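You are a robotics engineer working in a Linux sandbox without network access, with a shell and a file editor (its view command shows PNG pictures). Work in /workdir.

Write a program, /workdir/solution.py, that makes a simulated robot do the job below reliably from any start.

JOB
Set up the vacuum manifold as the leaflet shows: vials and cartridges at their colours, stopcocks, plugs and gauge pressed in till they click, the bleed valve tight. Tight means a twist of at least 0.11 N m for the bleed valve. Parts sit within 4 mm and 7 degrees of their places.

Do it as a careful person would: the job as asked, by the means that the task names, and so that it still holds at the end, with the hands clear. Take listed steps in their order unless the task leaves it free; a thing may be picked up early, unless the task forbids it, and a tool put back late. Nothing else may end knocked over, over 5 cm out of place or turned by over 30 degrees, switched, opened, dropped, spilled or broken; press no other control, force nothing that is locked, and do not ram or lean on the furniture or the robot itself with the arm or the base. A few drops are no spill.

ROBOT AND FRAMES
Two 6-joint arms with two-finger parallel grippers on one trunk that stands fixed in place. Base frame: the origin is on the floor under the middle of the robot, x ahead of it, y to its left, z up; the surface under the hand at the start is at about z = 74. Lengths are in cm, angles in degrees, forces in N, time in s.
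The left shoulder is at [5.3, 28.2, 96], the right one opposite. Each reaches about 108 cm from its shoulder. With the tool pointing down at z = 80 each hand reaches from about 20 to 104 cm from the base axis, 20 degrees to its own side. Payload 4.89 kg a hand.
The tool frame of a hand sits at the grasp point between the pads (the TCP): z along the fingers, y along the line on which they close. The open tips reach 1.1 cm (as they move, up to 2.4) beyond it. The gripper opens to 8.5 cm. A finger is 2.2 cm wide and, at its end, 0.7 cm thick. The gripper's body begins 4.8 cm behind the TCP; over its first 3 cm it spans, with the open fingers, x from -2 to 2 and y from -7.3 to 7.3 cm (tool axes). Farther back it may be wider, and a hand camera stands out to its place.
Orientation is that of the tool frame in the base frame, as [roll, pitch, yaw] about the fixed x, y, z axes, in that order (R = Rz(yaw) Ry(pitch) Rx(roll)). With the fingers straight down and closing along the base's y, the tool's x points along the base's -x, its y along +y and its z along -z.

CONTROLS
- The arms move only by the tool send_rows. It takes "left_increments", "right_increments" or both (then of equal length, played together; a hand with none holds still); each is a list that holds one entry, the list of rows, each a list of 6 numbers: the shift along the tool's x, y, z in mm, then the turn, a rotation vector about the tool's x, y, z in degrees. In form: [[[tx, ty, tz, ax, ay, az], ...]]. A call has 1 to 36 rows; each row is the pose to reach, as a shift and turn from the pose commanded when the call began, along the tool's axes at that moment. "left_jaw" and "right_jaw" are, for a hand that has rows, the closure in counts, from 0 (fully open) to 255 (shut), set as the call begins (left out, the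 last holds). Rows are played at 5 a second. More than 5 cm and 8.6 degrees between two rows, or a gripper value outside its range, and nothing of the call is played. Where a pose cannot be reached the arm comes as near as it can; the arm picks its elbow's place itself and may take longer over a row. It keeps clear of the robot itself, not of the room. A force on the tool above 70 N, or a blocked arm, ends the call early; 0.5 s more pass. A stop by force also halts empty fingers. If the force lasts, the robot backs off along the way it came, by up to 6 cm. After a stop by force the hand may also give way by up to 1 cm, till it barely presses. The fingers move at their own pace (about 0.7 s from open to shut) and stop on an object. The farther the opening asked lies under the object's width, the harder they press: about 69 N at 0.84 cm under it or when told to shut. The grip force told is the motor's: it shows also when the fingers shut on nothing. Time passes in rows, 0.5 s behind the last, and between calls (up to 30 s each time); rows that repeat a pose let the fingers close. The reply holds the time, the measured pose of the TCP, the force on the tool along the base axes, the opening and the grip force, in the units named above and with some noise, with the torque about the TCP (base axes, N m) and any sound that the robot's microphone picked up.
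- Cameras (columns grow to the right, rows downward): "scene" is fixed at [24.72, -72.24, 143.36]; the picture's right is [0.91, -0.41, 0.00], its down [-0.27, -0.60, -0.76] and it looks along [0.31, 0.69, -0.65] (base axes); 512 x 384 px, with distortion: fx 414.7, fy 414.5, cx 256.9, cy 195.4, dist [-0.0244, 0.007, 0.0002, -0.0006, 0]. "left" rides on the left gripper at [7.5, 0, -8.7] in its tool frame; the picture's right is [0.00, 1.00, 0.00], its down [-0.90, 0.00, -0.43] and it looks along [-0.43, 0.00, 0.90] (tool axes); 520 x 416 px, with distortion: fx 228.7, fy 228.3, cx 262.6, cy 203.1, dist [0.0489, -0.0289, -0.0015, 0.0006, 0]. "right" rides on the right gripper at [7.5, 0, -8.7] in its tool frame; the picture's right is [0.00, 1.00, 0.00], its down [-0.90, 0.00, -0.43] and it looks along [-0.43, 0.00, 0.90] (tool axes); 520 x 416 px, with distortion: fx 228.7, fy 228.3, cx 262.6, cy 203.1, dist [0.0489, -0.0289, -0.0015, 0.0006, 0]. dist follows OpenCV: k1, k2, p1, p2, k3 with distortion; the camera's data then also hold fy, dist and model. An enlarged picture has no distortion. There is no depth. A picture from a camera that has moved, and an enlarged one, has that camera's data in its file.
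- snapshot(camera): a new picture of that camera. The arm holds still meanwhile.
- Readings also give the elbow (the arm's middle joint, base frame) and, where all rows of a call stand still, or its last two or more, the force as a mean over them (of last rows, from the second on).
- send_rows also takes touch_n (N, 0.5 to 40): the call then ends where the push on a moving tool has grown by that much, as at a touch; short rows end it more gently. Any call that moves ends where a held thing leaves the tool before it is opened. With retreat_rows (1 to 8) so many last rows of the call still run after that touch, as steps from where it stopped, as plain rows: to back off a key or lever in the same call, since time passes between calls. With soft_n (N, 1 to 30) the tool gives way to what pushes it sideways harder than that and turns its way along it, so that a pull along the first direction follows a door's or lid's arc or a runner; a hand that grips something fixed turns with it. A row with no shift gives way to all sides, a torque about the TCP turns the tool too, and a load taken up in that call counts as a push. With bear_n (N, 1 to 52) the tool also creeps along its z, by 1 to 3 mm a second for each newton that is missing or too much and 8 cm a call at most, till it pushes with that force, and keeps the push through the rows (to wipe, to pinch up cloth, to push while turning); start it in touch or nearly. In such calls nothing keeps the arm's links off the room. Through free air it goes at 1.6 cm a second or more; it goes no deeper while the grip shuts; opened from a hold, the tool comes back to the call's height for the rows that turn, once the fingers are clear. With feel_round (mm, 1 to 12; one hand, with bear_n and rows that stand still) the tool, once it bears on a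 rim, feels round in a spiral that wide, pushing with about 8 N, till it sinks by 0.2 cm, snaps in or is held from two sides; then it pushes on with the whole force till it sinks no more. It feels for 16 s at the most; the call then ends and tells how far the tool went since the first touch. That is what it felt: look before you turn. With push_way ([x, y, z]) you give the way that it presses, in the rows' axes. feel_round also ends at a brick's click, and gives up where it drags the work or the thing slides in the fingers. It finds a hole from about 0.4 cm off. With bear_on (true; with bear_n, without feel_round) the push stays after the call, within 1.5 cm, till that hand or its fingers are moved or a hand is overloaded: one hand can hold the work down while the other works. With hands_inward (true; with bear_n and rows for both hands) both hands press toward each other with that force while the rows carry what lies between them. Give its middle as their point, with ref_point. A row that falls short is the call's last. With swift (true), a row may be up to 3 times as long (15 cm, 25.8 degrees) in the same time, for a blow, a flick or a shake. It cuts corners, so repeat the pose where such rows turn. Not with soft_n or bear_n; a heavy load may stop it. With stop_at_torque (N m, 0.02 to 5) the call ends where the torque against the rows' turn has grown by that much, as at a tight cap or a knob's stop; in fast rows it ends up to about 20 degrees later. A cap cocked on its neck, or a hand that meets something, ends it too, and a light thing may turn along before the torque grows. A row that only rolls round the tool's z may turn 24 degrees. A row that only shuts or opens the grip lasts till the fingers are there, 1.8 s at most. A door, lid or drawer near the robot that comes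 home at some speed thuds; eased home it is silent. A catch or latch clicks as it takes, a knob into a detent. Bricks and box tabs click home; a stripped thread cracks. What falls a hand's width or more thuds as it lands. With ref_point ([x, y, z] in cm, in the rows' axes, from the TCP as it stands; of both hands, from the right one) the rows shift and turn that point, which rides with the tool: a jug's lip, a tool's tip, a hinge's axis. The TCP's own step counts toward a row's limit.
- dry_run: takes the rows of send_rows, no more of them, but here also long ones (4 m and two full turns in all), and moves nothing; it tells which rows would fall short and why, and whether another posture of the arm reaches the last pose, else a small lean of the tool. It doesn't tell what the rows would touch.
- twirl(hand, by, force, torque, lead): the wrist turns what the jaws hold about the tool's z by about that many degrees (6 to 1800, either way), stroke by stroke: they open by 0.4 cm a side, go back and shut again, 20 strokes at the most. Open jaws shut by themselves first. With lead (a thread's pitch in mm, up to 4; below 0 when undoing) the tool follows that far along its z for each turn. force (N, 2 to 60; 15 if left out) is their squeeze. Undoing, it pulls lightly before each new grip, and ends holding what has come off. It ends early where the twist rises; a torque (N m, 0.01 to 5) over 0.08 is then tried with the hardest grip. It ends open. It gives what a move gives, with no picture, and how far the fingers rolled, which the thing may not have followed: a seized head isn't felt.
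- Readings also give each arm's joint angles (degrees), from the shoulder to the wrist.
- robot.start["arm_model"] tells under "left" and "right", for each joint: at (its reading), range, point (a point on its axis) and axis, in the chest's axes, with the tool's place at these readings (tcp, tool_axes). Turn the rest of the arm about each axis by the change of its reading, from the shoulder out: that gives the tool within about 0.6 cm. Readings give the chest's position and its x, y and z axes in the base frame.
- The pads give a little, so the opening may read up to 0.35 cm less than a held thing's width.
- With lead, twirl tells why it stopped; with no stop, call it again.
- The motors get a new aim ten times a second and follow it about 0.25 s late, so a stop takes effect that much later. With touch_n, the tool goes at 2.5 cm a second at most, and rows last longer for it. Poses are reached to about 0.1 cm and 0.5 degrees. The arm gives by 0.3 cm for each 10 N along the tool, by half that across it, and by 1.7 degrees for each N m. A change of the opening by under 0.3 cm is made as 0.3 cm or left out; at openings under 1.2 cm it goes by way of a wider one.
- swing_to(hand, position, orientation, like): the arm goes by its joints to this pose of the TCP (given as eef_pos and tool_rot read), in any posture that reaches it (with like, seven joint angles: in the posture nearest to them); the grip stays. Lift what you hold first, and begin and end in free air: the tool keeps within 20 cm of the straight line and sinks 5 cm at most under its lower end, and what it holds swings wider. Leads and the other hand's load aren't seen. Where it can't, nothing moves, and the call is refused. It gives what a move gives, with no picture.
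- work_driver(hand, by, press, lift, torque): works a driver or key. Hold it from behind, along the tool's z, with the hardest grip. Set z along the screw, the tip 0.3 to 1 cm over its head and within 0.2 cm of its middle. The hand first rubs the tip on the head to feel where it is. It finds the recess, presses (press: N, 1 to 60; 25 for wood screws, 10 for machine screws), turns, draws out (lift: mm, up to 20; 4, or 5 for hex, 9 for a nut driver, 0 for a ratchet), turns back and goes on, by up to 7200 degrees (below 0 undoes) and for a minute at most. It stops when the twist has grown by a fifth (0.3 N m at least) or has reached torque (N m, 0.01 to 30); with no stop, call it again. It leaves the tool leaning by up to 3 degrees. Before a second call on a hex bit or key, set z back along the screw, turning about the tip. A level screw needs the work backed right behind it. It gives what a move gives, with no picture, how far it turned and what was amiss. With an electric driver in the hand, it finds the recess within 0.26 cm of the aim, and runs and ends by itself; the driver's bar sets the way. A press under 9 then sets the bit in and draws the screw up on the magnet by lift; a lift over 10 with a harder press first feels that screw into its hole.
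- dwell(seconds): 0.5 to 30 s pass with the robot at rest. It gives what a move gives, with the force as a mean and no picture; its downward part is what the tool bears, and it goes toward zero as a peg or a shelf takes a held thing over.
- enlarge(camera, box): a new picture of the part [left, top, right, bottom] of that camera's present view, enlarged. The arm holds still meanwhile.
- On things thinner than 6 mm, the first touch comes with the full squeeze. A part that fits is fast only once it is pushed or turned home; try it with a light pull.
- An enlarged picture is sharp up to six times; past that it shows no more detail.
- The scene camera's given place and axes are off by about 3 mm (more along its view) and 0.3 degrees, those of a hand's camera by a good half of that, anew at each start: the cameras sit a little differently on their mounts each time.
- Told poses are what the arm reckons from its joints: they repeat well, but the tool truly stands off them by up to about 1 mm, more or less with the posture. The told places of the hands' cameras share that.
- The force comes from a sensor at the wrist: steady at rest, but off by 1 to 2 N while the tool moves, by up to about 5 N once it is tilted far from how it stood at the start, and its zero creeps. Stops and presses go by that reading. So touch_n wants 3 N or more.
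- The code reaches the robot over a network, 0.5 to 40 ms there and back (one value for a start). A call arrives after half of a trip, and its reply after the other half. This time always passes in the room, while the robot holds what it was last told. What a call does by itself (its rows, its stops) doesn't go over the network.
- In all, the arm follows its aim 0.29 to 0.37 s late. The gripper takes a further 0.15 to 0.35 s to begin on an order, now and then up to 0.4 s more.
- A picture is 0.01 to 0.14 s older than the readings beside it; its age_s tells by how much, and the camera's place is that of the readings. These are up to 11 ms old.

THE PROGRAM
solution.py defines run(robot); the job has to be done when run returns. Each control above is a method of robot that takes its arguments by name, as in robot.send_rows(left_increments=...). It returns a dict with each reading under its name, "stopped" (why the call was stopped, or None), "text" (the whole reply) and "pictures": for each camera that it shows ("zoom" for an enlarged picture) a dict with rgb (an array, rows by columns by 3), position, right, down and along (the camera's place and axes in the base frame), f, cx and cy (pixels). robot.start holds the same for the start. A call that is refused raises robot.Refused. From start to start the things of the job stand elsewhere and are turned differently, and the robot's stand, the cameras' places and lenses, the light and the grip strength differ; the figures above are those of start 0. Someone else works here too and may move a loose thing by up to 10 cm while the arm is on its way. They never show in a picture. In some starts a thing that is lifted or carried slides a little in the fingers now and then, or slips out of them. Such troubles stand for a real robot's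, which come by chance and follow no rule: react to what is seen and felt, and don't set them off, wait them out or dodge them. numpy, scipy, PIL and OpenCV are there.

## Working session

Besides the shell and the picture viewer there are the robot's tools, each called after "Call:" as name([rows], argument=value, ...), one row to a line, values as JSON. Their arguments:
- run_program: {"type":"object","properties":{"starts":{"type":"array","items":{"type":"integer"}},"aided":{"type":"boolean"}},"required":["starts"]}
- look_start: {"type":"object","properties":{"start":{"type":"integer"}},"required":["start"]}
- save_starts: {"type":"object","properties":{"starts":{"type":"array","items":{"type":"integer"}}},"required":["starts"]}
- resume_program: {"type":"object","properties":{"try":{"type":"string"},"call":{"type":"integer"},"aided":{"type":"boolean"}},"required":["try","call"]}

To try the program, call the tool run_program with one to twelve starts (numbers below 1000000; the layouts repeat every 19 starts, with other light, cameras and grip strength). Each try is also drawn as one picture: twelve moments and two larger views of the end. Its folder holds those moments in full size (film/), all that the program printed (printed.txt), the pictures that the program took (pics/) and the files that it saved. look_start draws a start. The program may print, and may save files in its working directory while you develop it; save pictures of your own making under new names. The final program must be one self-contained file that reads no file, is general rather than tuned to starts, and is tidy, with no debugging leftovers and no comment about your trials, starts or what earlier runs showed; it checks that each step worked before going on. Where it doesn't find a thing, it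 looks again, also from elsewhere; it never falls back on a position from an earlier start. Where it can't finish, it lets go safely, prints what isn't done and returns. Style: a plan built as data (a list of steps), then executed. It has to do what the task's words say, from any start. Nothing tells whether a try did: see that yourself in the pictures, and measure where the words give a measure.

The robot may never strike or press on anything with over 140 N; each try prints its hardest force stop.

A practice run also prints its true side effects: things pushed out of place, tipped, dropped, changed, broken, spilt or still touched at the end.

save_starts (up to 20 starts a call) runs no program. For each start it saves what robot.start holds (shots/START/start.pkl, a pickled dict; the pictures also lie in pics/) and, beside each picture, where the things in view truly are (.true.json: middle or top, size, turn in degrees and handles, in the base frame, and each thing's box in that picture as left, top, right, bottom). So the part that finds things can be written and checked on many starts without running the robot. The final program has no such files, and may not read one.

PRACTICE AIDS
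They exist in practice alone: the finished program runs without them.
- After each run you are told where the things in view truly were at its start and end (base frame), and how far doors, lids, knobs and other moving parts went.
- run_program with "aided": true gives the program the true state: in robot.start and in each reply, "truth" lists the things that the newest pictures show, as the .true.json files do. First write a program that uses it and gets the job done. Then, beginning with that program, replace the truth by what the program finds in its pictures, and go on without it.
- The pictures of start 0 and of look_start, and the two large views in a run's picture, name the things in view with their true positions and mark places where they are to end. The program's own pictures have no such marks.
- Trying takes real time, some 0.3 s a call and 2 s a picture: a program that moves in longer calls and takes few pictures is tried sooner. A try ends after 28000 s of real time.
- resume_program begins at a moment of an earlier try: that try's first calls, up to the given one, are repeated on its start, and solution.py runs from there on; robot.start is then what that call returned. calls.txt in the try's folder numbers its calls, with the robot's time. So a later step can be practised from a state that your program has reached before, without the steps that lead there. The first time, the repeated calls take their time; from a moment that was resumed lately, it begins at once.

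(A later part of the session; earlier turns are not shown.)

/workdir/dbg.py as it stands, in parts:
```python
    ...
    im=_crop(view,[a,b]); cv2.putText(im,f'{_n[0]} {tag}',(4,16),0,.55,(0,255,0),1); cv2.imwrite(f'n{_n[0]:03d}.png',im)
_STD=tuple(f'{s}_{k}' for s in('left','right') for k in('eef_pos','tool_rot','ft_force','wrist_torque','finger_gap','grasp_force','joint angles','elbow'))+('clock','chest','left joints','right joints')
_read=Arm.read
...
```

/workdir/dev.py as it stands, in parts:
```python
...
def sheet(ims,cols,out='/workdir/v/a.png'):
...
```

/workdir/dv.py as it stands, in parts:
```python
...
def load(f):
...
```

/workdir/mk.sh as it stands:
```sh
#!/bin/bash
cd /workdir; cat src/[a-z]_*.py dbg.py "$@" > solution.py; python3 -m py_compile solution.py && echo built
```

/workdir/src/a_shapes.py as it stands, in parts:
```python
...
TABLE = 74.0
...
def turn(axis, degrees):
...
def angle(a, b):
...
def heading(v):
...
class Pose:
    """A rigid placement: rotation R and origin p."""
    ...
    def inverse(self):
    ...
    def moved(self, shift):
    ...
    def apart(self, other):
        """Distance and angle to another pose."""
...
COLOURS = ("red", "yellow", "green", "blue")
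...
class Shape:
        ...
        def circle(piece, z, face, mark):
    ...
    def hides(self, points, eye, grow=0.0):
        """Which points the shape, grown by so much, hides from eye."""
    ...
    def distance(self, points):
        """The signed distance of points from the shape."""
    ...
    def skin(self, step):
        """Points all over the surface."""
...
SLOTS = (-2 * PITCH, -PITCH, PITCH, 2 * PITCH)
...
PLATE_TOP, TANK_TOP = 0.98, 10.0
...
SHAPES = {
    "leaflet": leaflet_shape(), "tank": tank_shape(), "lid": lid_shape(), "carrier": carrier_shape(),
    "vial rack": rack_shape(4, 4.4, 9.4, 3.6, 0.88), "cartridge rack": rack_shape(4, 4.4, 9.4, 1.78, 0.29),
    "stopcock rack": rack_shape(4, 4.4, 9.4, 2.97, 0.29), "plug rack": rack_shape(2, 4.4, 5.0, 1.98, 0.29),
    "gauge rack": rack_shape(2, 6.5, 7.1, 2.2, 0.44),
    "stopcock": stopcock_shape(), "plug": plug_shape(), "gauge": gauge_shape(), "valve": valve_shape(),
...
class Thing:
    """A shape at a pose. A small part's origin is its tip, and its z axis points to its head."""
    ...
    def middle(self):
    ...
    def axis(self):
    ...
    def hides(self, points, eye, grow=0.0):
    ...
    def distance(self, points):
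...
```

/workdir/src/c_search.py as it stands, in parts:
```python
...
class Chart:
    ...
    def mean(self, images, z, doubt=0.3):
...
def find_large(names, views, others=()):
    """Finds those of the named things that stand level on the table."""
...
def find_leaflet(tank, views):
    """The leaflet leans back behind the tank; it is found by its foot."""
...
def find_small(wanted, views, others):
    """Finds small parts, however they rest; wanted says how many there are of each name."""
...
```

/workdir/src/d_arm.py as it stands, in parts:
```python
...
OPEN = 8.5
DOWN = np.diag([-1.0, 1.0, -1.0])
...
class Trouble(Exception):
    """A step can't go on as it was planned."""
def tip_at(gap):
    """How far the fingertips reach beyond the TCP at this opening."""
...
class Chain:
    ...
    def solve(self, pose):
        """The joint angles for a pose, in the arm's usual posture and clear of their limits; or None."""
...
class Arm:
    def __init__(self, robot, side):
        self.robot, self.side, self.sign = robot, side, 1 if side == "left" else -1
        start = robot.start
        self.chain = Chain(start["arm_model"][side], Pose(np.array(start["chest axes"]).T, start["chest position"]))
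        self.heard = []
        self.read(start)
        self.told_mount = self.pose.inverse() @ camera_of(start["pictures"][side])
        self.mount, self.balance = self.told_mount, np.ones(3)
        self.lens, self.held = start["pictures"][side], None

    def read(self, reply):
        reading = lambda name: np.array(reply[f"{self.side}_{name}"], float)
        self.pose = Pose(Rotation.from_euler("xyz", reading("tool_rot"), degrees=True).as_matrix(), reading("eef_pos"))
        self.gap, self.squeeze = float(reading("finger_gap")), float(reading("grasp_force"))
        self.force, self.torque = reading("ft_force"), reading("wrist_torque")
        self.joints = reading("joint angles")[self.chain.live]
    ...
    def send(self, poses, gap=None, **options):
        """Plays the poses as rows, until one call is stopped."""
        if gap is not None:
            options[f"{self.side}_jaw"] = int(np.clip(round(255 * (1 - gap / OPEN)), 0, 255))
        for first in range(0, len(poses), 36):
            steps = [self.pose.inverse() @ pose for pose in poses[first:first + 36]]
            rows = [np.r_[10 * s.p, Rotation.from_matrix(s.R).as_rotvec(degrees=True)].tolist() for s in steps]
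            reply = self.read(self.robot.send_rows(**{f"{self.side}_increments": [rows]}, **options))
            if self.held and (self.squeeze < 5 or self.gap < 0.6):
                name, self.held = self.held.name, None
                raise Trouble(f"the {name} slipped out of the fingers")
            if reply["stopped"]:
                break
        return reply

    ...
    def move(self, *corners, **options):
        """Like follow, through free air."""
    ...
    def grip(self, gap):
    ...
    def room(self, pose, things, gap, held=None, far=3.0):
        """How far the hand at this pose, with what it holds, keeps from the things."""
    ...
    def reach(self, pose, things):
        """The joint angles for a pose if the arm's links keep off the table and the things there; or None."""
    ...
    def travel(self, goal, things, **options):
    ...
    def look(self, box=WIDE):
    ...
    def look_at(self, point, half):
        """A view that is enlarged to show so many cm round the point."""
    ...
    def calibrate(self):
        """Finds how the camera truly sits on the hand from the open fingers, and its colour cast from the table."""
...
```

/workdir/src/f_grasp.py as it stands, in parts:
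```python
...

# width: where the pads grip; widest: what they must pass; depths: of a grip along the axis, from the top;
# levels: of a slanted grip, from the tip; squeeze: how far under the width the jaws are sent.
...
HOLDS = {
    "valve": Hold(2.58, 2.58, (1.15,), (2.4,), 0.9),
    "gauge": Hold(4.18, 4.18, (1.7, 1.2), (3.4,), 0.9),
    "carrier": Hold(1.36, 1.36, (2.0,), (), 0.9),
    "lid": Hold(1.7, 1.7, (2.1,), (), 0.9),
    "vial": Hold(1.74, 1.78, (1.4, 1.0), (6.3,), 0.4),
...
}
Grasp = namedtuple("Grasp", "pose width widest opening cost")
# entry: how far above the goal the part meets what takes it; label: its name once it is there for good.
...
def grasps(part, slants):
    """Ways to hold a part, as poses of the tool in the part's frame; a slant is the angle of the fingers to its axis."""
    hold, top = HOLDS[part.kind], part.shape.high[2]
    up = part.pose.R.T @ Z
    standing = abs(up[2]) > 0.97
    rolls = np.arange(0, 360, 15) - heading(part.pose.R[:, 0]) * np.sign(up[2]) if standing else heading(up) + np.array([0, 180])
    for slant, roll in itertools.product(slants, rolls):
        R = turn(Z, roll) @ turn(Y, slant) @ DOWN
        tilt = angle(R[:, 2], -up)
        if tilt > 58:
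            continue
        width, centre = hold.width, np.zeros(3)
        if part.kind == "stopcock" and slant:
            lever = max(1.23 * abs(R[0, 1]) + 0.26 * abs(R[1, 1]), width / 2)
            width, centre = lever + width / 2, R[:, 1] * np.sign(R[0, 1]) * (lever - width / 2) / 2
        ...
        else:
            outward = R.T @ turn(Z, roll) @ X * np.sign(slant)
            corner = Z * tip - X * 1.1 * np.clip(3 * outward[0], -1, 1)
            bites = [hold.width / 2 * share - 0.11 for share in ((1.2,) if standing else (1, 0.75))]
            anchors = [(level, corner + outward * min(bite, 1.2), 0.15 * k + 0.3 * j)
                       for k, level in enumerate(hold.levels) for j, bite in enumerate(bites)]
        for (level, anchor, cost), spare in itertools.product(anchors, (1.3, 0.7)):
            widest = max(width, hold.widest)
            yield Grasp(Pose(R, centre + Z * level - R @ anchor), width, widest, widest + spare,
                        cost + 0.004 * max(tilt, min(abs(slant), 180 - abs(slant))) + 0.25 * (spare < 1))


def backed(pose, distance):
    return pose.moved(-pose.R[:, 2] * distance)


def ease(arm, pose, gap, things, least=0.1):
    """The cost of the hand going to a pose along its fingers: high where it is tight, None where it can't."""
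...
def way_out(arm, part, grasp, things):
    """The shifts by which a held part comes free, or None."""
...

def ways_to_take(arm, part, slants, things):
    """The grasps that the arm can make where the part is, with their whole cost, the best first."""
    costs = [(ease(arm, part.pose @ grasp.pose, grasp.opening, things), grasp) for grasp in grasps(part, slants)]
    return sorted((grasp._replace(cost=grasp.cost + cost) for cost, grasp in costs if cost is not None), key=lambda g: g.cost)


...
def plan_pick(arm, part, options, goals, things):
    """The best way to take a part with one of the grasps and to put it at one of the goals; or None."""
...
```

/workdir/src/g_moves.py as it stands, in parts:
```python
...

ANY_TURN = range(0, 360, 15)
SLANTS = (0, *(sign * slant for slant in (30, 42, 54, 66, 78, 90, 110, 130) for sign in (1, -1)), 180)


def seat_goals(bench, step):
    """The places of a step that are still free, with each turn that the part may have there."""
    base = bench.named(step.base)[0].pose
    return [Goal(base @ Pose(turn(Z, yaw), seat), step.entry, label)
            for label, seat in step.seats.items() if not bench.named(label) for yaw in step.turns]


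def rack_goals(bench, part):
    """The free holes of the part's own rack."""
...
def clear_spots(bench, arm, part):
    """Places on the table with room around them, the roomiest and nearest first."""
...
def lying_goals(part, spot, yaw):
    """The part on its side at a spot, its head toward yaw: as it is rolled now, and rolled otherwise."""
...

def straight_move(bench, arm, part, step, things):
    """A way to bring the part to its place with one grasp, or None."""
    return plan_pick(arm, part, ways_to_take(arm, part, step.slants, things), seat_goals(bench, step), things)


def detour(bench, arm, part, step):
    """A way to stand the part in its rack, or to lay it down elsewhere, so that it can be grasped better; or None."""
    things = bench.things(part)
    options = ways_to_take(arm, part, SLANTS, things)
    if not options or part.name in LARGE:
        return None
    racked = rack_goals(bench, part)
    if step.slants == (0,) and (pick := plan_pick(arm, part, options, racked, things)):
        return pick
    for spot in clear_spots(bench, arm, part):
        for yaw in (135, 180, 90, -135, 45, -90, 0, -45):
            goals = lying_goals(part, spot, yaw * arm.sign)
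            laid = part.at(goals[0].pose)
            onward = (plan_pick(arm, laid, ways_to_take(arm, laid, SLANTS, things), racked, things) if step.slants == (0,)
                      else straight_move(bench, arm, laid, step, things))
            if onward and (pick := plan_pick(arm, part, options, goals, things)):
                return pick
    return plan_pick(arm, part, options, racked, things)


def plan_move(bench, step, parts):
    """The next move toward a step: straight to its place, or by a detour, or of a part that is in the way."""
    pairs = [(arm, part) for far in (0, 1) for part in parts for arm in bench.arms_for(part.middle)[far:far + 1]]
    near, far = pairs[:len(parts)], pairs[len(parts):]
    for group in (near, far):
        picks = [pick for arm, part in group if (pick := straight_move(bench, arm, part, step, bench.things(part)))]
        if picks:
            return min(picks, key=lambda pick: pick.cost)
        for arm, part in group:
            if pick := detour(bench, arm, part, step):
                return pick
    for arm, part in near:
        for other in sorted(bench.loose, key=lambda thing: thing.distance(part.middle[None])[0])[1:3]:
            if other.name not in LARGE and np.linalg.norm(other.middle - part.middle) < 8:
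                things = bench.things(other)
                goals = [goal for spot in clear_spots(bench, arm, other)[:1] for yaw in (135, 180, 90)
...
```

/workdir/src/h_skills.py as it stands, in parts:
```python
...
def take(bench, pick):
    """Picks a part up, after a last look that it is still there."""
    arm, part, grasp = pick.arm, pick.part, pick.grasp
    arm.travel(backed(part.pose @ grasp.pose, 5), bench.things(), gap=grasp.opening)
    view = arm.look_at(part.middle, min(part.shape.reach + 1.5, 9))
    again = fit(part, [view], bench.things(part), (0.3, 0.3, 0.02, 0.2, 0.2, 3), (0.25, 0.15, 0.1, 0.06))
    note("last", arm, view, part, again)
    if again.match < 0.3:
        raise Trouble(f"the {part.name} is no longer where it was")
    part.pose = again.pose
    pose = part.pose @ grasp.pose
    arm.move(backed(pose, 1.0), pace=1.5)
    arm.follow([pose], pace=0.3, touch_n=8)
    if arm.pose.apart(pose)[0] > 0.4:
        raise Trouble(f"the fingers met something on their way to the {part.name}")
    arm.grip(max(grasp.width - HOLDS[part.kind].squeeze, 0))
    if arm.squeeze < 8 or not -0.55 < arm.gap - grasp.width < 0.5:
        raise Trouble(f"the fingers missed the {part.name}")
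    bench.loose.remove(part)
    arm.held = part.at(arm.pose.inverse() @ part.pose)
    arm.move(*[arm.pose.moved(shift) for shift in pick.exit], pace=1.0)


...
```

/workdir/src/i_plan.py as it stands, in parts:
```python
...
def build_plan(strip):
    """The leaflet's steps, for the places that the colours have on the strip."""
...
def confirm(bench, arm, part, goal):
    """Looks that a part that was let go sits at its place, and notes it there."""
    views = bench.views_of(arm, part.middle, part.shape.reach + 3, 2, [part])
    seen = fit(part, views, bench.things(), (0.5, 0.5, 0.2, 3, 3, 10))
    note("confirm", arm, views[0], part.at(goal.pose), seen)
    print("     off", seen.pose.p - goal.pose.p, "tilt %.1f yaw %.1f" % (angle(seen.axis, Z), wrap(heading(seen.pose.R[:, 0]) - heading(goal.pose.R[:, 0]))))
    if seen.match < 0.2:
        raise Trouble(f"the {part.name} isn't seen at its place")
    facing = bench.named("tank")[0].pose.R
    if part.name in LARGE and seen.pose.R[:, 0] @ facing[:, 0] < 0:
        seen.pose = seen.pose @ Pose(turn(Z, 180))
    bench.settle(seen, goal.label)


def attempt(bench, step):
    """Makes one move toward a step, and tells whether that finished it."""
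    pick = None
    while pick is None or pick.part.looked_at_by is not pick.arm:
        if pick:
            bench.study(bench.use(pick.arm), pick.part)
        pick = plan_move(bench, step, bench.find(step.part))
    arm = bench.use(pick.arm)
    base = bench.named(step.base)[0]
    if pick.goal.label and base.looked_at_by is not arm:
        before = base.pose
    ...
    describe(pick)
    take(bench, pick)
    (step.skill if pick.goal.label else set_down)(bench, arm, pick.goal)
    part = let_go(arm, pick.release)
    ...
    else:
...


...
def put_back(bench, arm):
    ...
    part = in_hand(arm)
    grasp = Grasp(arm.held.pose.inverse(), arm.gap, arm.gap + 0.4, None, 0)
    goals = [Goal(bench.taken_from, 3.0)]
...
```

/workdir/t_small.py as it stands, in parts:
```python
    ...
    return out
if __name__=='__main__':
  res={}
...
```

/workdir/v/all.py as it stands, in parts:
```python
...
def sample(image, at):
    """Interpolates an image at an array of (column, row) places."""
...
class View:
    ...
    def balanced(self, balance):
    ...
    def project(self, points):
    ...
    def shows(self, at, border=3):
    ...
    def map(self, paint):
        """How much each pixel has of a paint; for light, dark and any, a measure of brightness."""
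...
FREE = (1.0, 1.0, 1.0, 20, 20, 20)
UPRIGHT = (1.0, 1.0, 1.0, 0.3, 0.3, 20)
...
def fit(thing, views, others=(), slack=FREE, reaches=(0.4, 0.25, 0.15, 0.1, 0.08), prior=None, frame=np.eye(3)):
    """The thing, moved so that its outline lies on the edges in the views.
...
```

```bash
cd /workdir && cat > src/e_bench.py <<'E'


# --------------------------------------------------- what is on the table

RACKS = ("vial rack", "cartridge rack", "stopcock rack", "plug rack", "gauge rack")
LARGE = ("lid", "carrier")
PARTS = {"valve": 1, "stopcock": 4, "plug": 2, **{f"{c} {kind}": 1 for kind in ("vial", "cartridge") for c in COLOURS},
         "gauge": 1, "lid": 1, "carrier": 1}


def slack_of(thing):
    if thing.shape.reach > 5:
        return (1.0, 1.0, 0.15, 0.5, 0.5, 20)
    return UPRIGHT if abs(thing.axis[2]) > 0.999 else FREE


def read_strip(tank, views):
    """Where each colour is on the strip, as a place along the tank."""
    points = tank.pose([[-4.6, y, PLATE_TOP] for y in SLOTS])
    votes = {colour: np.zeros(4) for colour in COLOURS}
    for view, colour in itertools.product(views, COLOURS):
        at = view.project(points)
        votes[colour] += sample(view.map(colour), at) * view.shows(at) * ~tank.hides(points, view.eye, -0.04)
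    order = max(itertools.permutations(COLOURS), key=lambda order: sum(votes[c][k] for k, c in enumerate(order)))
    return dict(zip(order, SLOTS))


class Bench:
    """The arms, and where things are: the fixed and the placed ones, and the parts that are still loose."""

    def __init__(self, robot):
        self.robot = robot
        self.arms = {side: Arm(robot, side) for side in ("right", "left")}
        self.fixed, self.loose, self.wanted = [], [], dict(PARTS)
        self.last_seen, self.strip, self.area = {}, None, None

    def things(self, *but):
        return [thing for thing in self.fixed + self.loose if thing not in but]

    def named(self, name):
        return [thing for thing in self.fixed if thing.name == name]

    def missing(self):
        counts = {name: count - sum(t.name == name for t in self.loose) for name, count in self.wanted.items()}
        return {name: count for name, count in counts.items() if count > 0}

    def settle(self, part, label):
        """Notes that a part is at its place for good."""
        self.wanted[part.name] -= 1
        part.name = label
        self.fixed.append(part)

    def arms_for(self, point):
        """The arms, the handier one for this place first."""
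        return sorted(self.arms.values(), key=lambda arm: -arm.sign * (point[1] + 10 * arm.sign * (not arm.parked)))

    def park(self, arm):
        if not arm.parked:
            arm.travel(arm.parking, self.things(), pace=4.8)

    def use(self, arm):
        """Gives an arm the table to itself."""
        for other in self.arms.values():
            if other is not arm:
                self.park(other)
        return arm

    def sweep(self, arm, height, offset=0):
        """Views from above of an arm's half of the table."""
        views = []
        for row, y in enumerate((48, 28, 8)):
            for x in (42, 56, 70, 83)[::-1 if row % 2 else 1]:
                pose = Pose(DOWN, (x + offset, (y + offset) * arm.sign, TABLE + height))
                if arm.chain.solve(pose) is not None and arm.room(pose, self.things(), arm.gap) > 2:
                    arm.travel(pose, self.things(), pace=4.8)
                    views.append(arm.look())
        return views

    def survey(self):
        """The first look at everything."""
        views = []
        for arm in self.arms.values():
            self.use(arm).travel(Pose(DOWN, (56, 40 * arm.sign, 104)), ())
            arm.calibrate()
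            raw = self.sweep(arm, 30.5)
            grey = np.median(np.vstack([view.raw[::8, ::8].reshape(-1, 3) for view in raw]), axis=0)
            arm.balance = grey.mean() / grey
            views += [view.balanced(arm.balance) for view in raw]
        for offset in (7, -6):
            self.fixed += find_large(["tank"], views)
            if self.fixed:
                break
            views = [view for arm in self.arms.values() for view in self.sweep(self.use(arm), 31, offset)]
        if not self.fixed:
            raise Trouble("the tank isn't seen")
        self.strip = read_strip(self.fixed[0], views)
        self.fixed += find_leaflet(self.fixed[0], views)
        self.search(views, LARGE)
        self.fixed += find_large(RACKS, views, self.things())
        self.search(views, PARTS)
        self.area = cv2.convexHull(np.float32([thing.pose.p[:2] for thing in self.things()]))

    def search(self, views, names):
        """Looks in the views for those of the named parts that are missing."""
        wanted = {name: count for name, count in self.missing().items() if name in names}
        if large := [name for name in LARGE if wanted.pop(name, 0)]:
            self.loose += find_large(large, views, self.things())
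        if wanted:
            self.loose += find_small(wanted, views, self.things())

    def views_of(self, arm, point, half, count=3, extra=()):
        """Close views of a place from several sides, enlarged to show so many cm round it."""
        views, things = [], [*self.things(), *extra]
        for x, y in ((-2, 9), (-11, 0), (-2, -9), (-12, 10), (-12, -10), (5, 0), (-19, 4), (-19, -6)):
            for height in (14, 20, 27):
                z = max(TABLE + height, point[2] + height - 4, point[2] + 1.5 * half - 7)
                pose = Pose(DOWN, (point[0] + x + 7.5, point[1] + y * arm.sign, z))
                if len(views) < count and arm.reach(pose, things) is not None and arm.room(pose, things, arm.gap) > 2.5:
                    arm.travel(pose, things)
                    views.append(arm.look_at(point, half))
                    break
        return views

    def refit(self, arm, things, views):
        """Fits those of the things anew that the views show well; gives the ones that aren't there any more."""
        gone = []
        for thing in things:
            showing = [view for view in views if view.shows(view.project(thing.middle), 25) or thing.shape.reach > 5]
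            if len(showing) >= 2:
                again = fit(thing, showing, self.things(thing), slack_of(thing))
                if again.match > 0.4:
                    thing.pose, thing.match, thing.looked_at_by = again.pose, again.match, arm
                elif again.seen > 3 * thing.shape.reach:
                    gone.append(thing)
        return gone

    def measure(self, arm, base, point):
        """Measures with an arm's own camera where a base is, and the others of its kind."""
        views = self.views_of(arm, point, 11)
        self.refit(arm, [thing for thing in self.fixed if thing.kind == base.kind], views)

    def study(self, part):
        """Takes a close look at a loose part and at those around it."""
        arm = self.use(self.arms_for(part.middle)[0])
        views = self.views_of(arm, part.middle, max(10, part.shape.reach))
        near = [thing for thing in self.loose if thing is part or thing.shape.reach < 5 and thing.distance(part.middle[None])[0] < 9]
        part.looked_at_by = arm
        gone = self.refit(arm, near, views)
        for thing in gone:
            self.loose.remove(thing)
            self.last_seen[thing.name] = thing.middle
        self.search(views, [thing.name for thing in gone])

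    def look_for(self, name):
        """Looks round where a part was last seen, then all over the table."""
        place = self.last_seen.pop(name, None)
        if place is not None:
            arm = self.use(self.arms_for(place)[0])
            self.search(self.views_of(arm, np.r_[place[:2], TABLE + 2], 19, 5), [name])
        for height, offset in ((30, 6), (24, -5)):
            for arm in self.arms_for(self.fixed[0].middle if place is None else place):
                if not any(thing.name == name for thing in self.loose):
                    self.search(self.sweep(self.use(arm), height, offset), [name])

    def find(self, name):
        """The loose parts of a name, after a close look at each."""
        for _ in range(9):
            if not any(thing.name == name for thing in self.loose):
                self.look_for(name)
            parts = [thing for thing in self.loose if thing.name == name]
            unsure = [part for part in parts if not part.looked_at_by]
            if not unsure:
                break
            self.study(unsure[0])
        if unsure or not parts:
            raise Trouble(f"no {name} is found")
        return parts
E
python3 - <<'E'
p='/workdir/src/d_arm.py'; s=open(p).read()
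s=s.replace('''        self.lens, self.held = start["pictures"][side], None
''','''        self.lens, self.held = start["pictures"][side], None
        self.parking = Pose(DOWN, (46, 58 * self.sign, 106))

    @property
    def parked(self):
        return self.pose.apart(self.parking)[0] < 2
''')
open(p,'w').write(s)
p='/workdir/src/i_plan.py'; s=open(p).read()
old=s[s.index("    pick = None\n"):s.index("    arm = bench.use(pick.arm)")]
s=s.replace(old,"    pick = plan_move(bench, step, bench.find(step.part))\n")
s=s.replace("    take(bench, pick)\n","    bench.taken_from = pick.part.pose\n    take(bench, pick)\n")
s=s.replace('''    views = bench.views_of(arm, part.middle, part.shape.reach + 3, 2, [part])
''','''    views = bench.views_of(arm, part.middle, max(part.shape.reach, 7), 2, [part])
''')
s=s.replace('''    bench.settle(seen, goal.label)
''','''    seen.looked_at_by = arm
    bench.settle(seen, goal.label)
    if part.kind in ("plug", "stopcock"):
        bench.refit(arm, bench.named("lid"), views)
''')
open(p,'w').write(s)
p='/workdir/dbg.py'; s=open(p).read()
s=s.replace("'joint angles','elbow'))","'joint angles','elbow','mean force'))")
s+='''
def describe(p):
    t=p.part.pose@p.grasp.pose; g=p.goal.pose@p.grasp.pose
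    print('  >',p.arm.side,p.part.name,p.part.middle,'tilt %.0f ->'%angle(p.part.axis,Z),p.goal.label or 'REST %s'%p.goal.pose.p,'c%.1f slant %.0f handtilt %.0f>%.0f ex%d'%(p.cost,angle(p.grasp.pose.R[:,2],-Z),angle(t.R[:,2],-Z),angle(g.R[:,2],-Z),len(p.exit)),flush=True)
'''
open(p,'w').write(s)
E
cat > t_plan.py <<'E'
from dev import *
import pickle
class R: start=pickle.load(open('shots/0/start.pkl','rb'))
def desc(p):
    t=p.part.pose@p.grasp.pose; g=p.goal.pose@p.grasp.pose
    return '%s %s(%.0f)%s c%.1f sl%.0f %.0f>%.0f ex%d'%(p.arm.side[0],p.part.name,angle(p.part.axis,Z),'' if p.goal.label else ' REST(%.0f)'%angle(p.goal.pose.R[:,2],Z),p.cost,angle(p.grasp.pose.R[:,2],-Z),angle(t.R[:,2],-Z),angle(g.R[:,2],-Z),len(p.exit))
for s in map(int,sys.argv[1:]):
    A=[Thing(n,Pose(r,p)) for n,r,p in pickle.load(open(f'v/all{s}.pkl','rb'))]
    b=Bench(R); b.loose=[t for t in A if t.name in PARTS]; b.fixed=[t for t in A if t.name not in PARTS]
    for t in A:   # rest on table
        low=t.pose(t.shape.hull)[:,2].min()
        if low<74.2 and t.name!='leaflet': t.pose=t.pose.moved(Z*(74-low))
    b.area=cv2.convexHull(np.float32([t.pose.p[:2] for t in A])); out=[]; t0=time.time()
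    for step in build_plan(dict(zip(COLOURS[::-1],SLOTS))):
        for k in range(4):
            parts=[t for t in b.loose if t.name==step.part]; t1=time.time()
            if not parts: out.append(step.part+' missing'); break
            try: p=plan_move(b,step,parts)
            except Trouble as e: out.append('!!!'+str(e)); break
            if not p.goal.label or p.cost>1.3 or s==0 or time.time()-t1>8 or p.arm.sign*p.part.middle[1]<-10: out.append(desc(p)+' %.0fs'%(time.time()-t1))
            p.part.pose=p.goal.pose
            if p.goal.label:
                if p.part.name in LARGE: p.part.pose=Pose(b.fixed[0].pose.R,p.goal.pose.p)
                b.loose.remove(p.part); b.settle(p.part,p.goal.label); break
        if not b.named(step.base): break
        if out and (out[-1].startswith('!!!') or out[-1].endswith('missing')):
            l=[l for l in step.seats if not b.named(l)][0]; b.fixed.append(Thing(l,b.named(step.base)[0].pose@Pose(turn(Z,180),step.seats[l]),SHAPES[step.part])); b.loose=[t for t in b.loose if t not in parts[:1]]; out[-1]+='.'; out.append('')
    print(s,'%.0fs'%(time.time()-t0),' | '.join(out),flush=True)
E
export OMP_NUM_THREADS=1; (timeout 560 python3 t_plan.py 0 1 2 3 4 > v/p1.txt 2>&1 &  timeout 560 python3 t_plan.py 5 6 7 8 9 > v/p2.txt 2>&1; wait); cat v/p1.txt v/p2.txt
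```

```text
0 61s r valve(0) c0.1 sl0 0>0 ex1 1s | r gauge(0) c0.1 sl0 0>0 ex1 1s | l carrier(0) c0.1 sl0 0>0 ex1 0s | l blue vial(0) c0.1 sl0 0>0 ex1 1s | l green vial(0) c0.8 sl0 0>0 ex1 1s | l yellow vial(0) c0.5 sl0 0>0 ex1 1s | l red vial(0) c0.7 sl0 0>0 ex1 1s | r lid(0) c0.0 sl0 0>0 ex1 0s | r plug(91) c0.7 sl54 37>54 ex1 14s | r plug(89) c2.0 sl78 11>78 ex1 6s | r stopcock(90) c0.4 sl54 36>54 ex1 2s | r stopcock(90) c0.5 sl42 48>42 ex1 1s | r stopcock(91) c2.9 sl66 25>66 ex1 0s | !!!there is no way to take the stopcock. |  | l blue cartridge(0) c0.2 sl30 30>30 ex1 2s | !!!there is no way to take the green cartridge. |  | l yellow cartridge(0) c0.1 sl30 30>30 ex1 2s | l red cartridge(0) c0.2 sl30 30>30 ex1 2s
1 30s r plug(91) c0.4 sl42 49>42 ex1 10s | !!!there is no way to take the stopcock. |  | stopcock missing. |  | green cartridge missing. | 
2 60s r gauge(154) REST(90) c1.3 sl130 24>40 ex1 2s | r gauge(90) c2.1 sl66 24>66 ex1 0s | r plug(90) c0.8 sl54 36>54 ex1 13s | r plug(89) REST(90) c1.3 sl110 21>20 ex1 5s | r stopcock(91) REST(0) c1.5 sl42 49>42 ex1 14s | !!!there is no way to take the stopcock. | 
3 51s r stopcock(90) c1.9 sl54 36>54 ex1 1s | !!!there is no way to take the stopcock. | 
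4 50s r stopcock(89) REST(90) c0.5 sl110 21>20 ex1 9s | !!!there is no way to take the gauge. |  | r plug(90) c0.5 sl42 48>42 ex1 10s | r plug(89) c1.7 sl42 47>42 ex1 3s | r stopcock(90) REST(90) c0.3 sl110 20>20 ex1 1s | !!!there is no way to take the stopcock. |  | !!!there is no way to take the stopcock. | 
5 19s r plug(90) c1.5 sl42 48>42 ex1 1s | !!!there is no way to take the plug. |  | r stopcock(95) c1.7 sl54 41>54 ex2 0s | !!!there is no way to take the stopcock. |  | !!!there is no way to take the stopcock. |  | !!!there is no way to take the stopcock. | 
6 58s r plug(91) c0.9 sl90 1>90 ex1 12s | r stopcock(0) REST(90) c1.4 sl42 42>48 ex1 4s | !!!there is no way to take the plug. |  | r stopcock(91) REST(0) c1.3 sl42 49>42 ex1 19s | !!!there is no way to take the stopcock. | 
7 23s !!!there is no way to take the plug. |  | !!!there is no way to take the stopcock. | 
8 60s !!!there is no way to take the stopcock. | 
9 29s r plug(90) c3.0 sl66 24>66 ex1 1s | !!!there is no way to take the stopcock. |  | !!!there is no way to take the stopcock. | 
```

```bash
cd /workdir && cat > t_why.py <<'E'
from dev import *
import pickle
class R: start=pickle.load(open('shots/0/start.pkl','rb'))
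def bench_of(s):
    A=[Thing(n,Pose(r,p)) for n,r,p in pickle.load(open(f'v/all{s}.pkl','rb'))]
    b=Bench(R); b.loose=[t for t in A if t.name in PARTS]; b.fixed=[t for t in A if t.name not in PARTS]
    for t in A:
        low=t.pose(t.shape.hull)[:,2].min()
        if low<74.2 and t.name!='leaflet': t.pose=t.pose.moved(Z*(74-low))
    b.area=cv2.convexHull(np.float32([t.pose.p[:2] for t in A])); return b
def draw(b,c,half=7,k=16):
    im=np.full((2*half*k,2*half*k,3),255,np.uint8)
    for t in sorted(b.things(),key=lambda t:-t.shape.reach):
        P=t.pose(t.shape.skin(.15 if t.shape.reach<5 else .4)); P=P[np.argsort(P[:,2])]
        for p in P:
            u,v=int((c[1]-p[1]+half)*k),int((c[0]-p[0]+half)*k)
            h=min(1,(p[2]-74)/3.2)
            col=(int(200-150*h),)*3 if t.shape.reach>5 else (0,int(200-150*h),255) if t.kind=='stopcock' else (255,int(200-150*h),0)
            cv2.circle(im,(u,v),2 if t.shape.reach<5 else 4,col,-1)
    return im
if __name__=='__main__':
  ims=[]
  for s in map(int,sys.argv[1:]):
    b=bench_of(s); tank=b.fixed[0]
    b.loose=[t for t in b.loose if t.kind in('plug','stopcock','cartridge','gauge','valve')]
    for part in b.loose:
        if abs(part.axis[2])>.97: continue
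        arm=b.arms_for(part.middle)[0]; things=[t for t in b.things(part) if t.kind not in('gauge','valve') or part.kind in('gauge','valve')]
        o=ways_to_take(arm,part,SLANTS,things); ok=[g for g in o if way_out(arm,part,g,things)] if len(o)<12 else o
        if not ok:
            im=draw(b,part.middle); cv2.putText(im,f'{s} {part.kind} {len(o)} t{angle(part.axis,Z):.0f}',(2,14),0,.5,(0,0,0),1); cv2.rectangle(im,(0,0),(223,223),(0,0,0)); ims.append(im)
  sheet(ims,6)
E
OMP_NUM_THREADS=1 python3 t_why.py $(seq 0 18)
```

```text
(no output)
```

View /workdir/v/a.png

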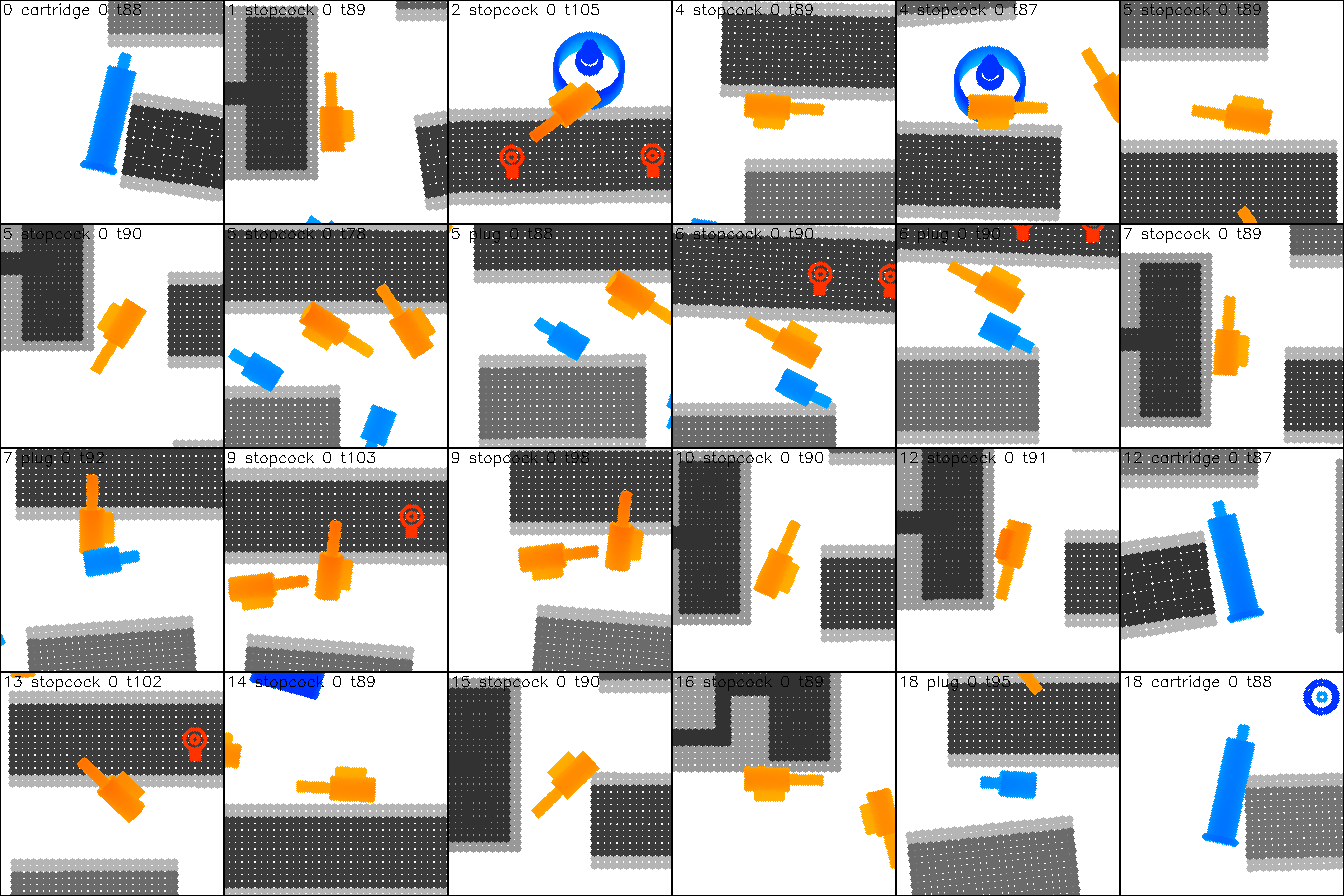

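```bash
cd /workdir && python3 - <<'E'
p='src/f_grasp.py'; s=open(p).read()
s=s.replace('''    rolls = np.arange(0, 360, 15) - heading(part.pose.R[:, 0]) * np.sign(up[2]) if standing else heading(up) + np.array([0, 180])
''','''    first = -heading(part.pose.R[:, 0]) * np.sign(up[2]) if standing else heading(up)
    rolls = first + np.array(ANY_TURN if abs(up[2]) > 0.7 else (0, 180))
''')
s=s.replace('''# width: where the pads grip;''','''ANY_TURN = range(0, 360, 15)
SLANTS = (0, *(sign * slant for slant in (30, 42, 54, 66, 78, 90, 110, 130, 150) for sign in (1, -1)), 180)

# width: where the pads grip;''')
s=s.replace('''def backed(pose, distance):''','''def pinches(part):
    """Ways to pinch a lying part across any of its widths, well enough to move it into the clear."""
    points = part.pose(part.shape.skin(0.12))
    level = part.middle[2]
    for yaw, tilt, lean in itertools.product(ANY_TURN, (0, 25, -25), (0, 15, -15)):
        R = turn(Z, heading(part.axis) + yaw) @ turn(Y, tilt) @ turn(X, lean) @ DOWN
        local = (points - part.middle) @ R
        for aside, lift in itertools.product(np.arange(-3, 3.1, 0.5), (0.12, 0.5)):
            sink = (level - TABLE - lift + aside * R[2, 0] - 1.1 * abs(R[2, 0])) / -R[2, 2] - 1.5 * abs(R[2, 1])
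            between = local[(np.abs(local[:, 0] - aside) < 1.1) & (local[:, 2] < sink)]
            if len(between) < 20:
                continue
            low, high = between[:, 1].min(), between[:, 1].max()
            a, b = between[between[:, 1] < low + 0.03], between[between[:, 1] > high - 0.03]
            skew = np.linalg.norm(np.maximum(0, np.maximum(a.min(0) - b.max(0), b.min(0) - a.max(0))[::2])) / (high - low)
            edge = min(min(1.1 - np.abs(side[:, 0] - aside).min(), sink - side[:, 2].min()) for side in (a, b))
            if skew < 0.4 and edge > 0.14 and high - low < OPEN - 0.5:
                width = high - low
                pose = Pose(R, part.middle + R @ (aside, (low + high) / 2, sink - tip_at(width)))
                for spare in (1.1, 0.5):
                    yield Grasp(part.pose.inverse() @ pose, width, width, min(width + spare, OPEN),
                                0.5 + 2 * skew + 1.5 * max(0.5 - edge, 0) + 0.005 * (abs(tilt) + 2 * abs(lean)) + 0.4 * (spare < 1))


def backed(pose, distance):''')
s=s.replace('''def ways_to_take(arm, part, slants, things):
    """The grasps that the arm can make where the part is, with their whole cost, the best first."""
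    costs = [(ease(arm, part.pose @ grasp.pose, grasp.opening, things), grasp) for grasp in grasps(part, slants)]
    return sorted((grasp._replace(cost=grasp.cost + cost) for cost, grasp in costs if cost is not None), key=lambda g: g.cost)
''','''def feasible(arm, part, candidates, things, spread=9.0):
    """Those of the grasps that the arm can make where the part is, with their whole cost, the best first."""
    options, least = [], 9.0
    for grasp in sorted(candidates, key=lambda grasp: grasp.cost):
        if grasp.cost > least + spread:
            break
        pose = part.pose @ grasp.pose
        cost = ease(arm, pose, grasp.opening, things)
        if cost is not None:
            failed = sum(distance < 0.4 and degrees < 10 for distance, degrees in map(pose.apart, arm.failed))
            options.append(grasp._replace(cost=grasp.cost + cost + 0.6 * failed))
            least = min(least, options[-1].cost)
    return sorted(options, key=lambda grasp: grasp.cost)
''')
open(p,'w').write(s)
p='src/d_arm.py'; s=open(p).read()
s=s.replace("        self.heard = []\n","        self.heard, self.failed = [], []\n").replace("self.gap < 0.6","self.gap < 0.25")
open(p,'w').write(s)
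p='src/g_moves.py'; s=open(p).read()
s=s[:s.index("ANY_TURN = ")]+s[s.index("def seat_goals"):s.index("def straight_move")]+'''def straight_move(bench, arm, part, step, things):
    """A way to bring the part to its place with one grasp, or None."""
    return plan_pick(arm, part, feasible(arm, part, grasps(part, step.slants), things), seat_goals(bench, step), things)


def move_to_rack(bench, arm, part, things):
    return plan_pick(arm, part, feasible(arm, part, grasps(part, SLANTS), things), rack_goals(bench, part), things)


def move_aside(bench, arm, part, suits):
    """A way to lay the part down in the clear, in a pose that suits what is to come; or None."""
    things = bench.things(part)
    options = feasible(arm, part, grasps(part, SLANTS), things)
    if abs(part.axis[2]) < 0.7:
        options = sorted(options + feasible(arm, part, pinches(part), things, 0.0), key=lambda grasp: grasp.cost)
    if any(way_out(arm, part, grasp, things) for grasp in options):
        for spot, yaw in itertools.product(clear_spots(bench, arm, part), (135, 180, 90, -135, 45, -90, 0, -45)):
            goals = lying_goals(part, spot, yaw * arm.sign)
            if suits(part.at(goals[0].pose), things) and (pick := plan_pick(arm, part, options, goals, things)):
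                return pick
    return None


def detour(bench, arm, part, step):
    """A way to stand the part in its rack, or to lay it down elsewhere, so that it can be grasped better; or None."""
    def seated(laid, things):
        onward = straight_move(bench, arm, laid, step, things)
        return onward and onward.cost < EASY

    def racked(laid, things):
        return move_to_rack(bench, arm, laid, things)

    if part.name in LARGE:
        return None
    return (step.slants != (0,) and move_aside(bench, arm, part, seated)
            or racked(part, bench.things(part)) or move_aside(bench, arm, part, racked))


def plan_move(bench, step, parts):
    """The next move toward a step: straight to its place, or by a detour, or of a part that is in the way."""
    for rank in (0, 1):
        pairs = [(bench.arms_for(part.middle)[rank], part) for part in parts]
        picks = [pick for arm, part in pairs if (pick := straight_move(bench, arm, part, step, bench.things(part)))]
        best = min(picks, key=lambda pick: pick.cost, default=None)
        if best and best.cost < EASY:
            return best
        for arm, part in pairs:
            if pick := detour(bench, arm, part, step):
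                picks.append(pick._replace(cost=pick.cost + 0.6))
                if pick.cost < EASY:
                    break
        if picks:
            return min(picks, key=lambda pick: pick.cost)
    for part in parts:
        for other in sorted(bench.loose, key=lambda thing: thing.distance(part.middle[None])[0])[1:3]:
            if other.name not in LARGE and np.linalg.norm(other.middle - part.middle) < 8:
                if pick := move_aside(bench, bench.arms_for(other.middle)[0], other, lambda laid, things: True):
                    return pick
    raise Trouble(f"there is no way to take the {step.part}")
'''
s=s.replace("def seat_goals","EASY = 1.6\n\n\ndef seat_goals",1)
open(p,'w').write(s)
p='t_why.py'; s=open(p).read()
s=s.replace("o=ways_to_take(arm,part,SLANTS,things);","o=feasible(arm,part,grasps(part,SLANTS),things); t0=time.time(); o=o if len(o)>5 else o+feasible(arm,part,pinches(part),things,0); print(s,part.kind,len(o),'%.1f %.0fs w%.1f'%(o[0].cost,time.time()-t0,o[0].width) if o else '',end=' | ') if time.time()-t0>.1 else 0;")
open(p,'w').write(s)
E
OMP_NUM_THREADS=1 timeout 570 python3 t_why.py $(seq 0 18)
```

```text
0 cartridge 26 0.9 0s w6.5 | 1 stopcock 10 0.7 0s w1.6 | 2 stopcock 26 1.6 1s w2.9 | 4 stopcock 12 0.9 0s w2.6 | 4 stopcock 4 0.6 0s w4.7 | 5 stopcock 9 0.5 0s w4.7 | 5 stopcock 8 0.6 0s w4.7 | 5 stopcock 26 1.2 0s w4.3 | 5 plug 33 0.9 0s w0.5 | 6 stopcock 10 1.0 0s w2.9 | 6 plug 36 1.2 1s w2.4 | 7 stopcock 6 0.7 0s w1.6 | 7 plug 28 0.6 0s w3.3 | 9 stopcock 1 2.6 1s w1.3 | 9 stopcock 3 0.8 0s w1.7 | 10 stopcock 20 0.9 0s w4.8 | 12 stopcock 14 1.7 0s w1.9 | 12 stopcock 38 1.3 1s w4.3 | 12 cartridge 16 0.8 0s w6.5 | 13 stopcock 8 1.0 0s w2.9 | 14 stopcock 3 0.5 0s w1.6 | 15 stopcock 10 1.1 0s w2.6 | 16 stopcock 4 0.5 0s w1.7 |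 18 plug 22 0.6 0s w3.3 | 18 cartridge 30 0.6 0s w7.3 | 
```

View /workdir/v/a.png

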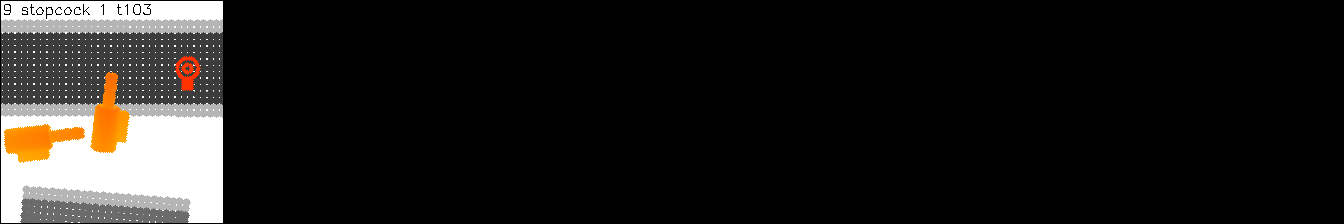

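```bash
cd /workdir && python3 - <<'E'
p='src/f_grasp.py'; s=open(p).read()
s=s.replace('Grasp = namedtuple("Grasp", "pose width widest opening cost")','Grasp = namedtuple("Grasp", "pose width widest opening squeeze cost")')
s=s.replace("width, widest, widest + spare,\n","width, widest, widest + spare, hold.squeeze,\n")
s=s.replace("min(width + spare, OPEN),\n","min(width + spare, OPEN), 0.45,\n")
s=s.replace('''            if skew < 0.4 and edge > 0.14 and high - low < OPEN - 0.5:
                width = high - low
''','''            width, beside = high - low, np.ptp(local[np.abs(local[:, 0] - aside) < 1.35, 1])
            if skew < 0.4 and edge > 0.14 and beside < width + 0.2 < OPEN - 0.3:
''')
s=s.replace("    level = part.middle[2]\n","    level = part.middle[2]\n")
open(p,'w').write(s)
p='src/h_skills.py'; s=open(p).read()
s=s.replace("arm.grip(max(grasp.width - HOLDS[part.kind].squeeze, 0))","arm.grip(max(grasp.width - grasp.squeeze, 0))")
s=s.replace("    arm.move(backed(pose, 1.0), pace=1.5)\n","    arm.failed.append(pose)\n    arm.move(backed(pose, 1.6), pace=1.5)\n")
open(p,'w').write(s)
p='src/i_plan.py'; s=open(p).read()
s=s.replace("arm.gap + 0.4, None, 0)","arm.gap + 0.4, None, None, 0)")
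open(p,'w').write(s)
E
sed -i 's/arm\.failed/arm.tried/g; s/self\.heard, self\.failed/self.heard, self.tried/; s/failed = sum/tried = sum/; s/0.6 \* failed/0.6 * tried/' src/*.py
cat > x2.py <<'E'

import os,re,time,traceback
_plan=build_plan
def START():
    m=re.search(r'start(\d+)',os.getcwd()); return int(m.group(1)) if m else -1
SUB={3:('valve','gauge'),0:('lid','plug','stopcock','cartridge'),11:('lid','stopcock','cartridge'),8:('lid','plug','stopcock')}
def build_plan(strip):
    print(os.getcwd(),strip)
    return [s for s in _plan(strip) if s.part.split()[-1] in SUB.get(START(),(s.part.split()[-1],))]
_rec=recover; _nr=[0]
def recover(bench):
    _nr[0]+=1
    if _nr[0]>3: raise SystemExit
    _rec(bench)
E
./mk.sh x2.py
```

```text
built
```

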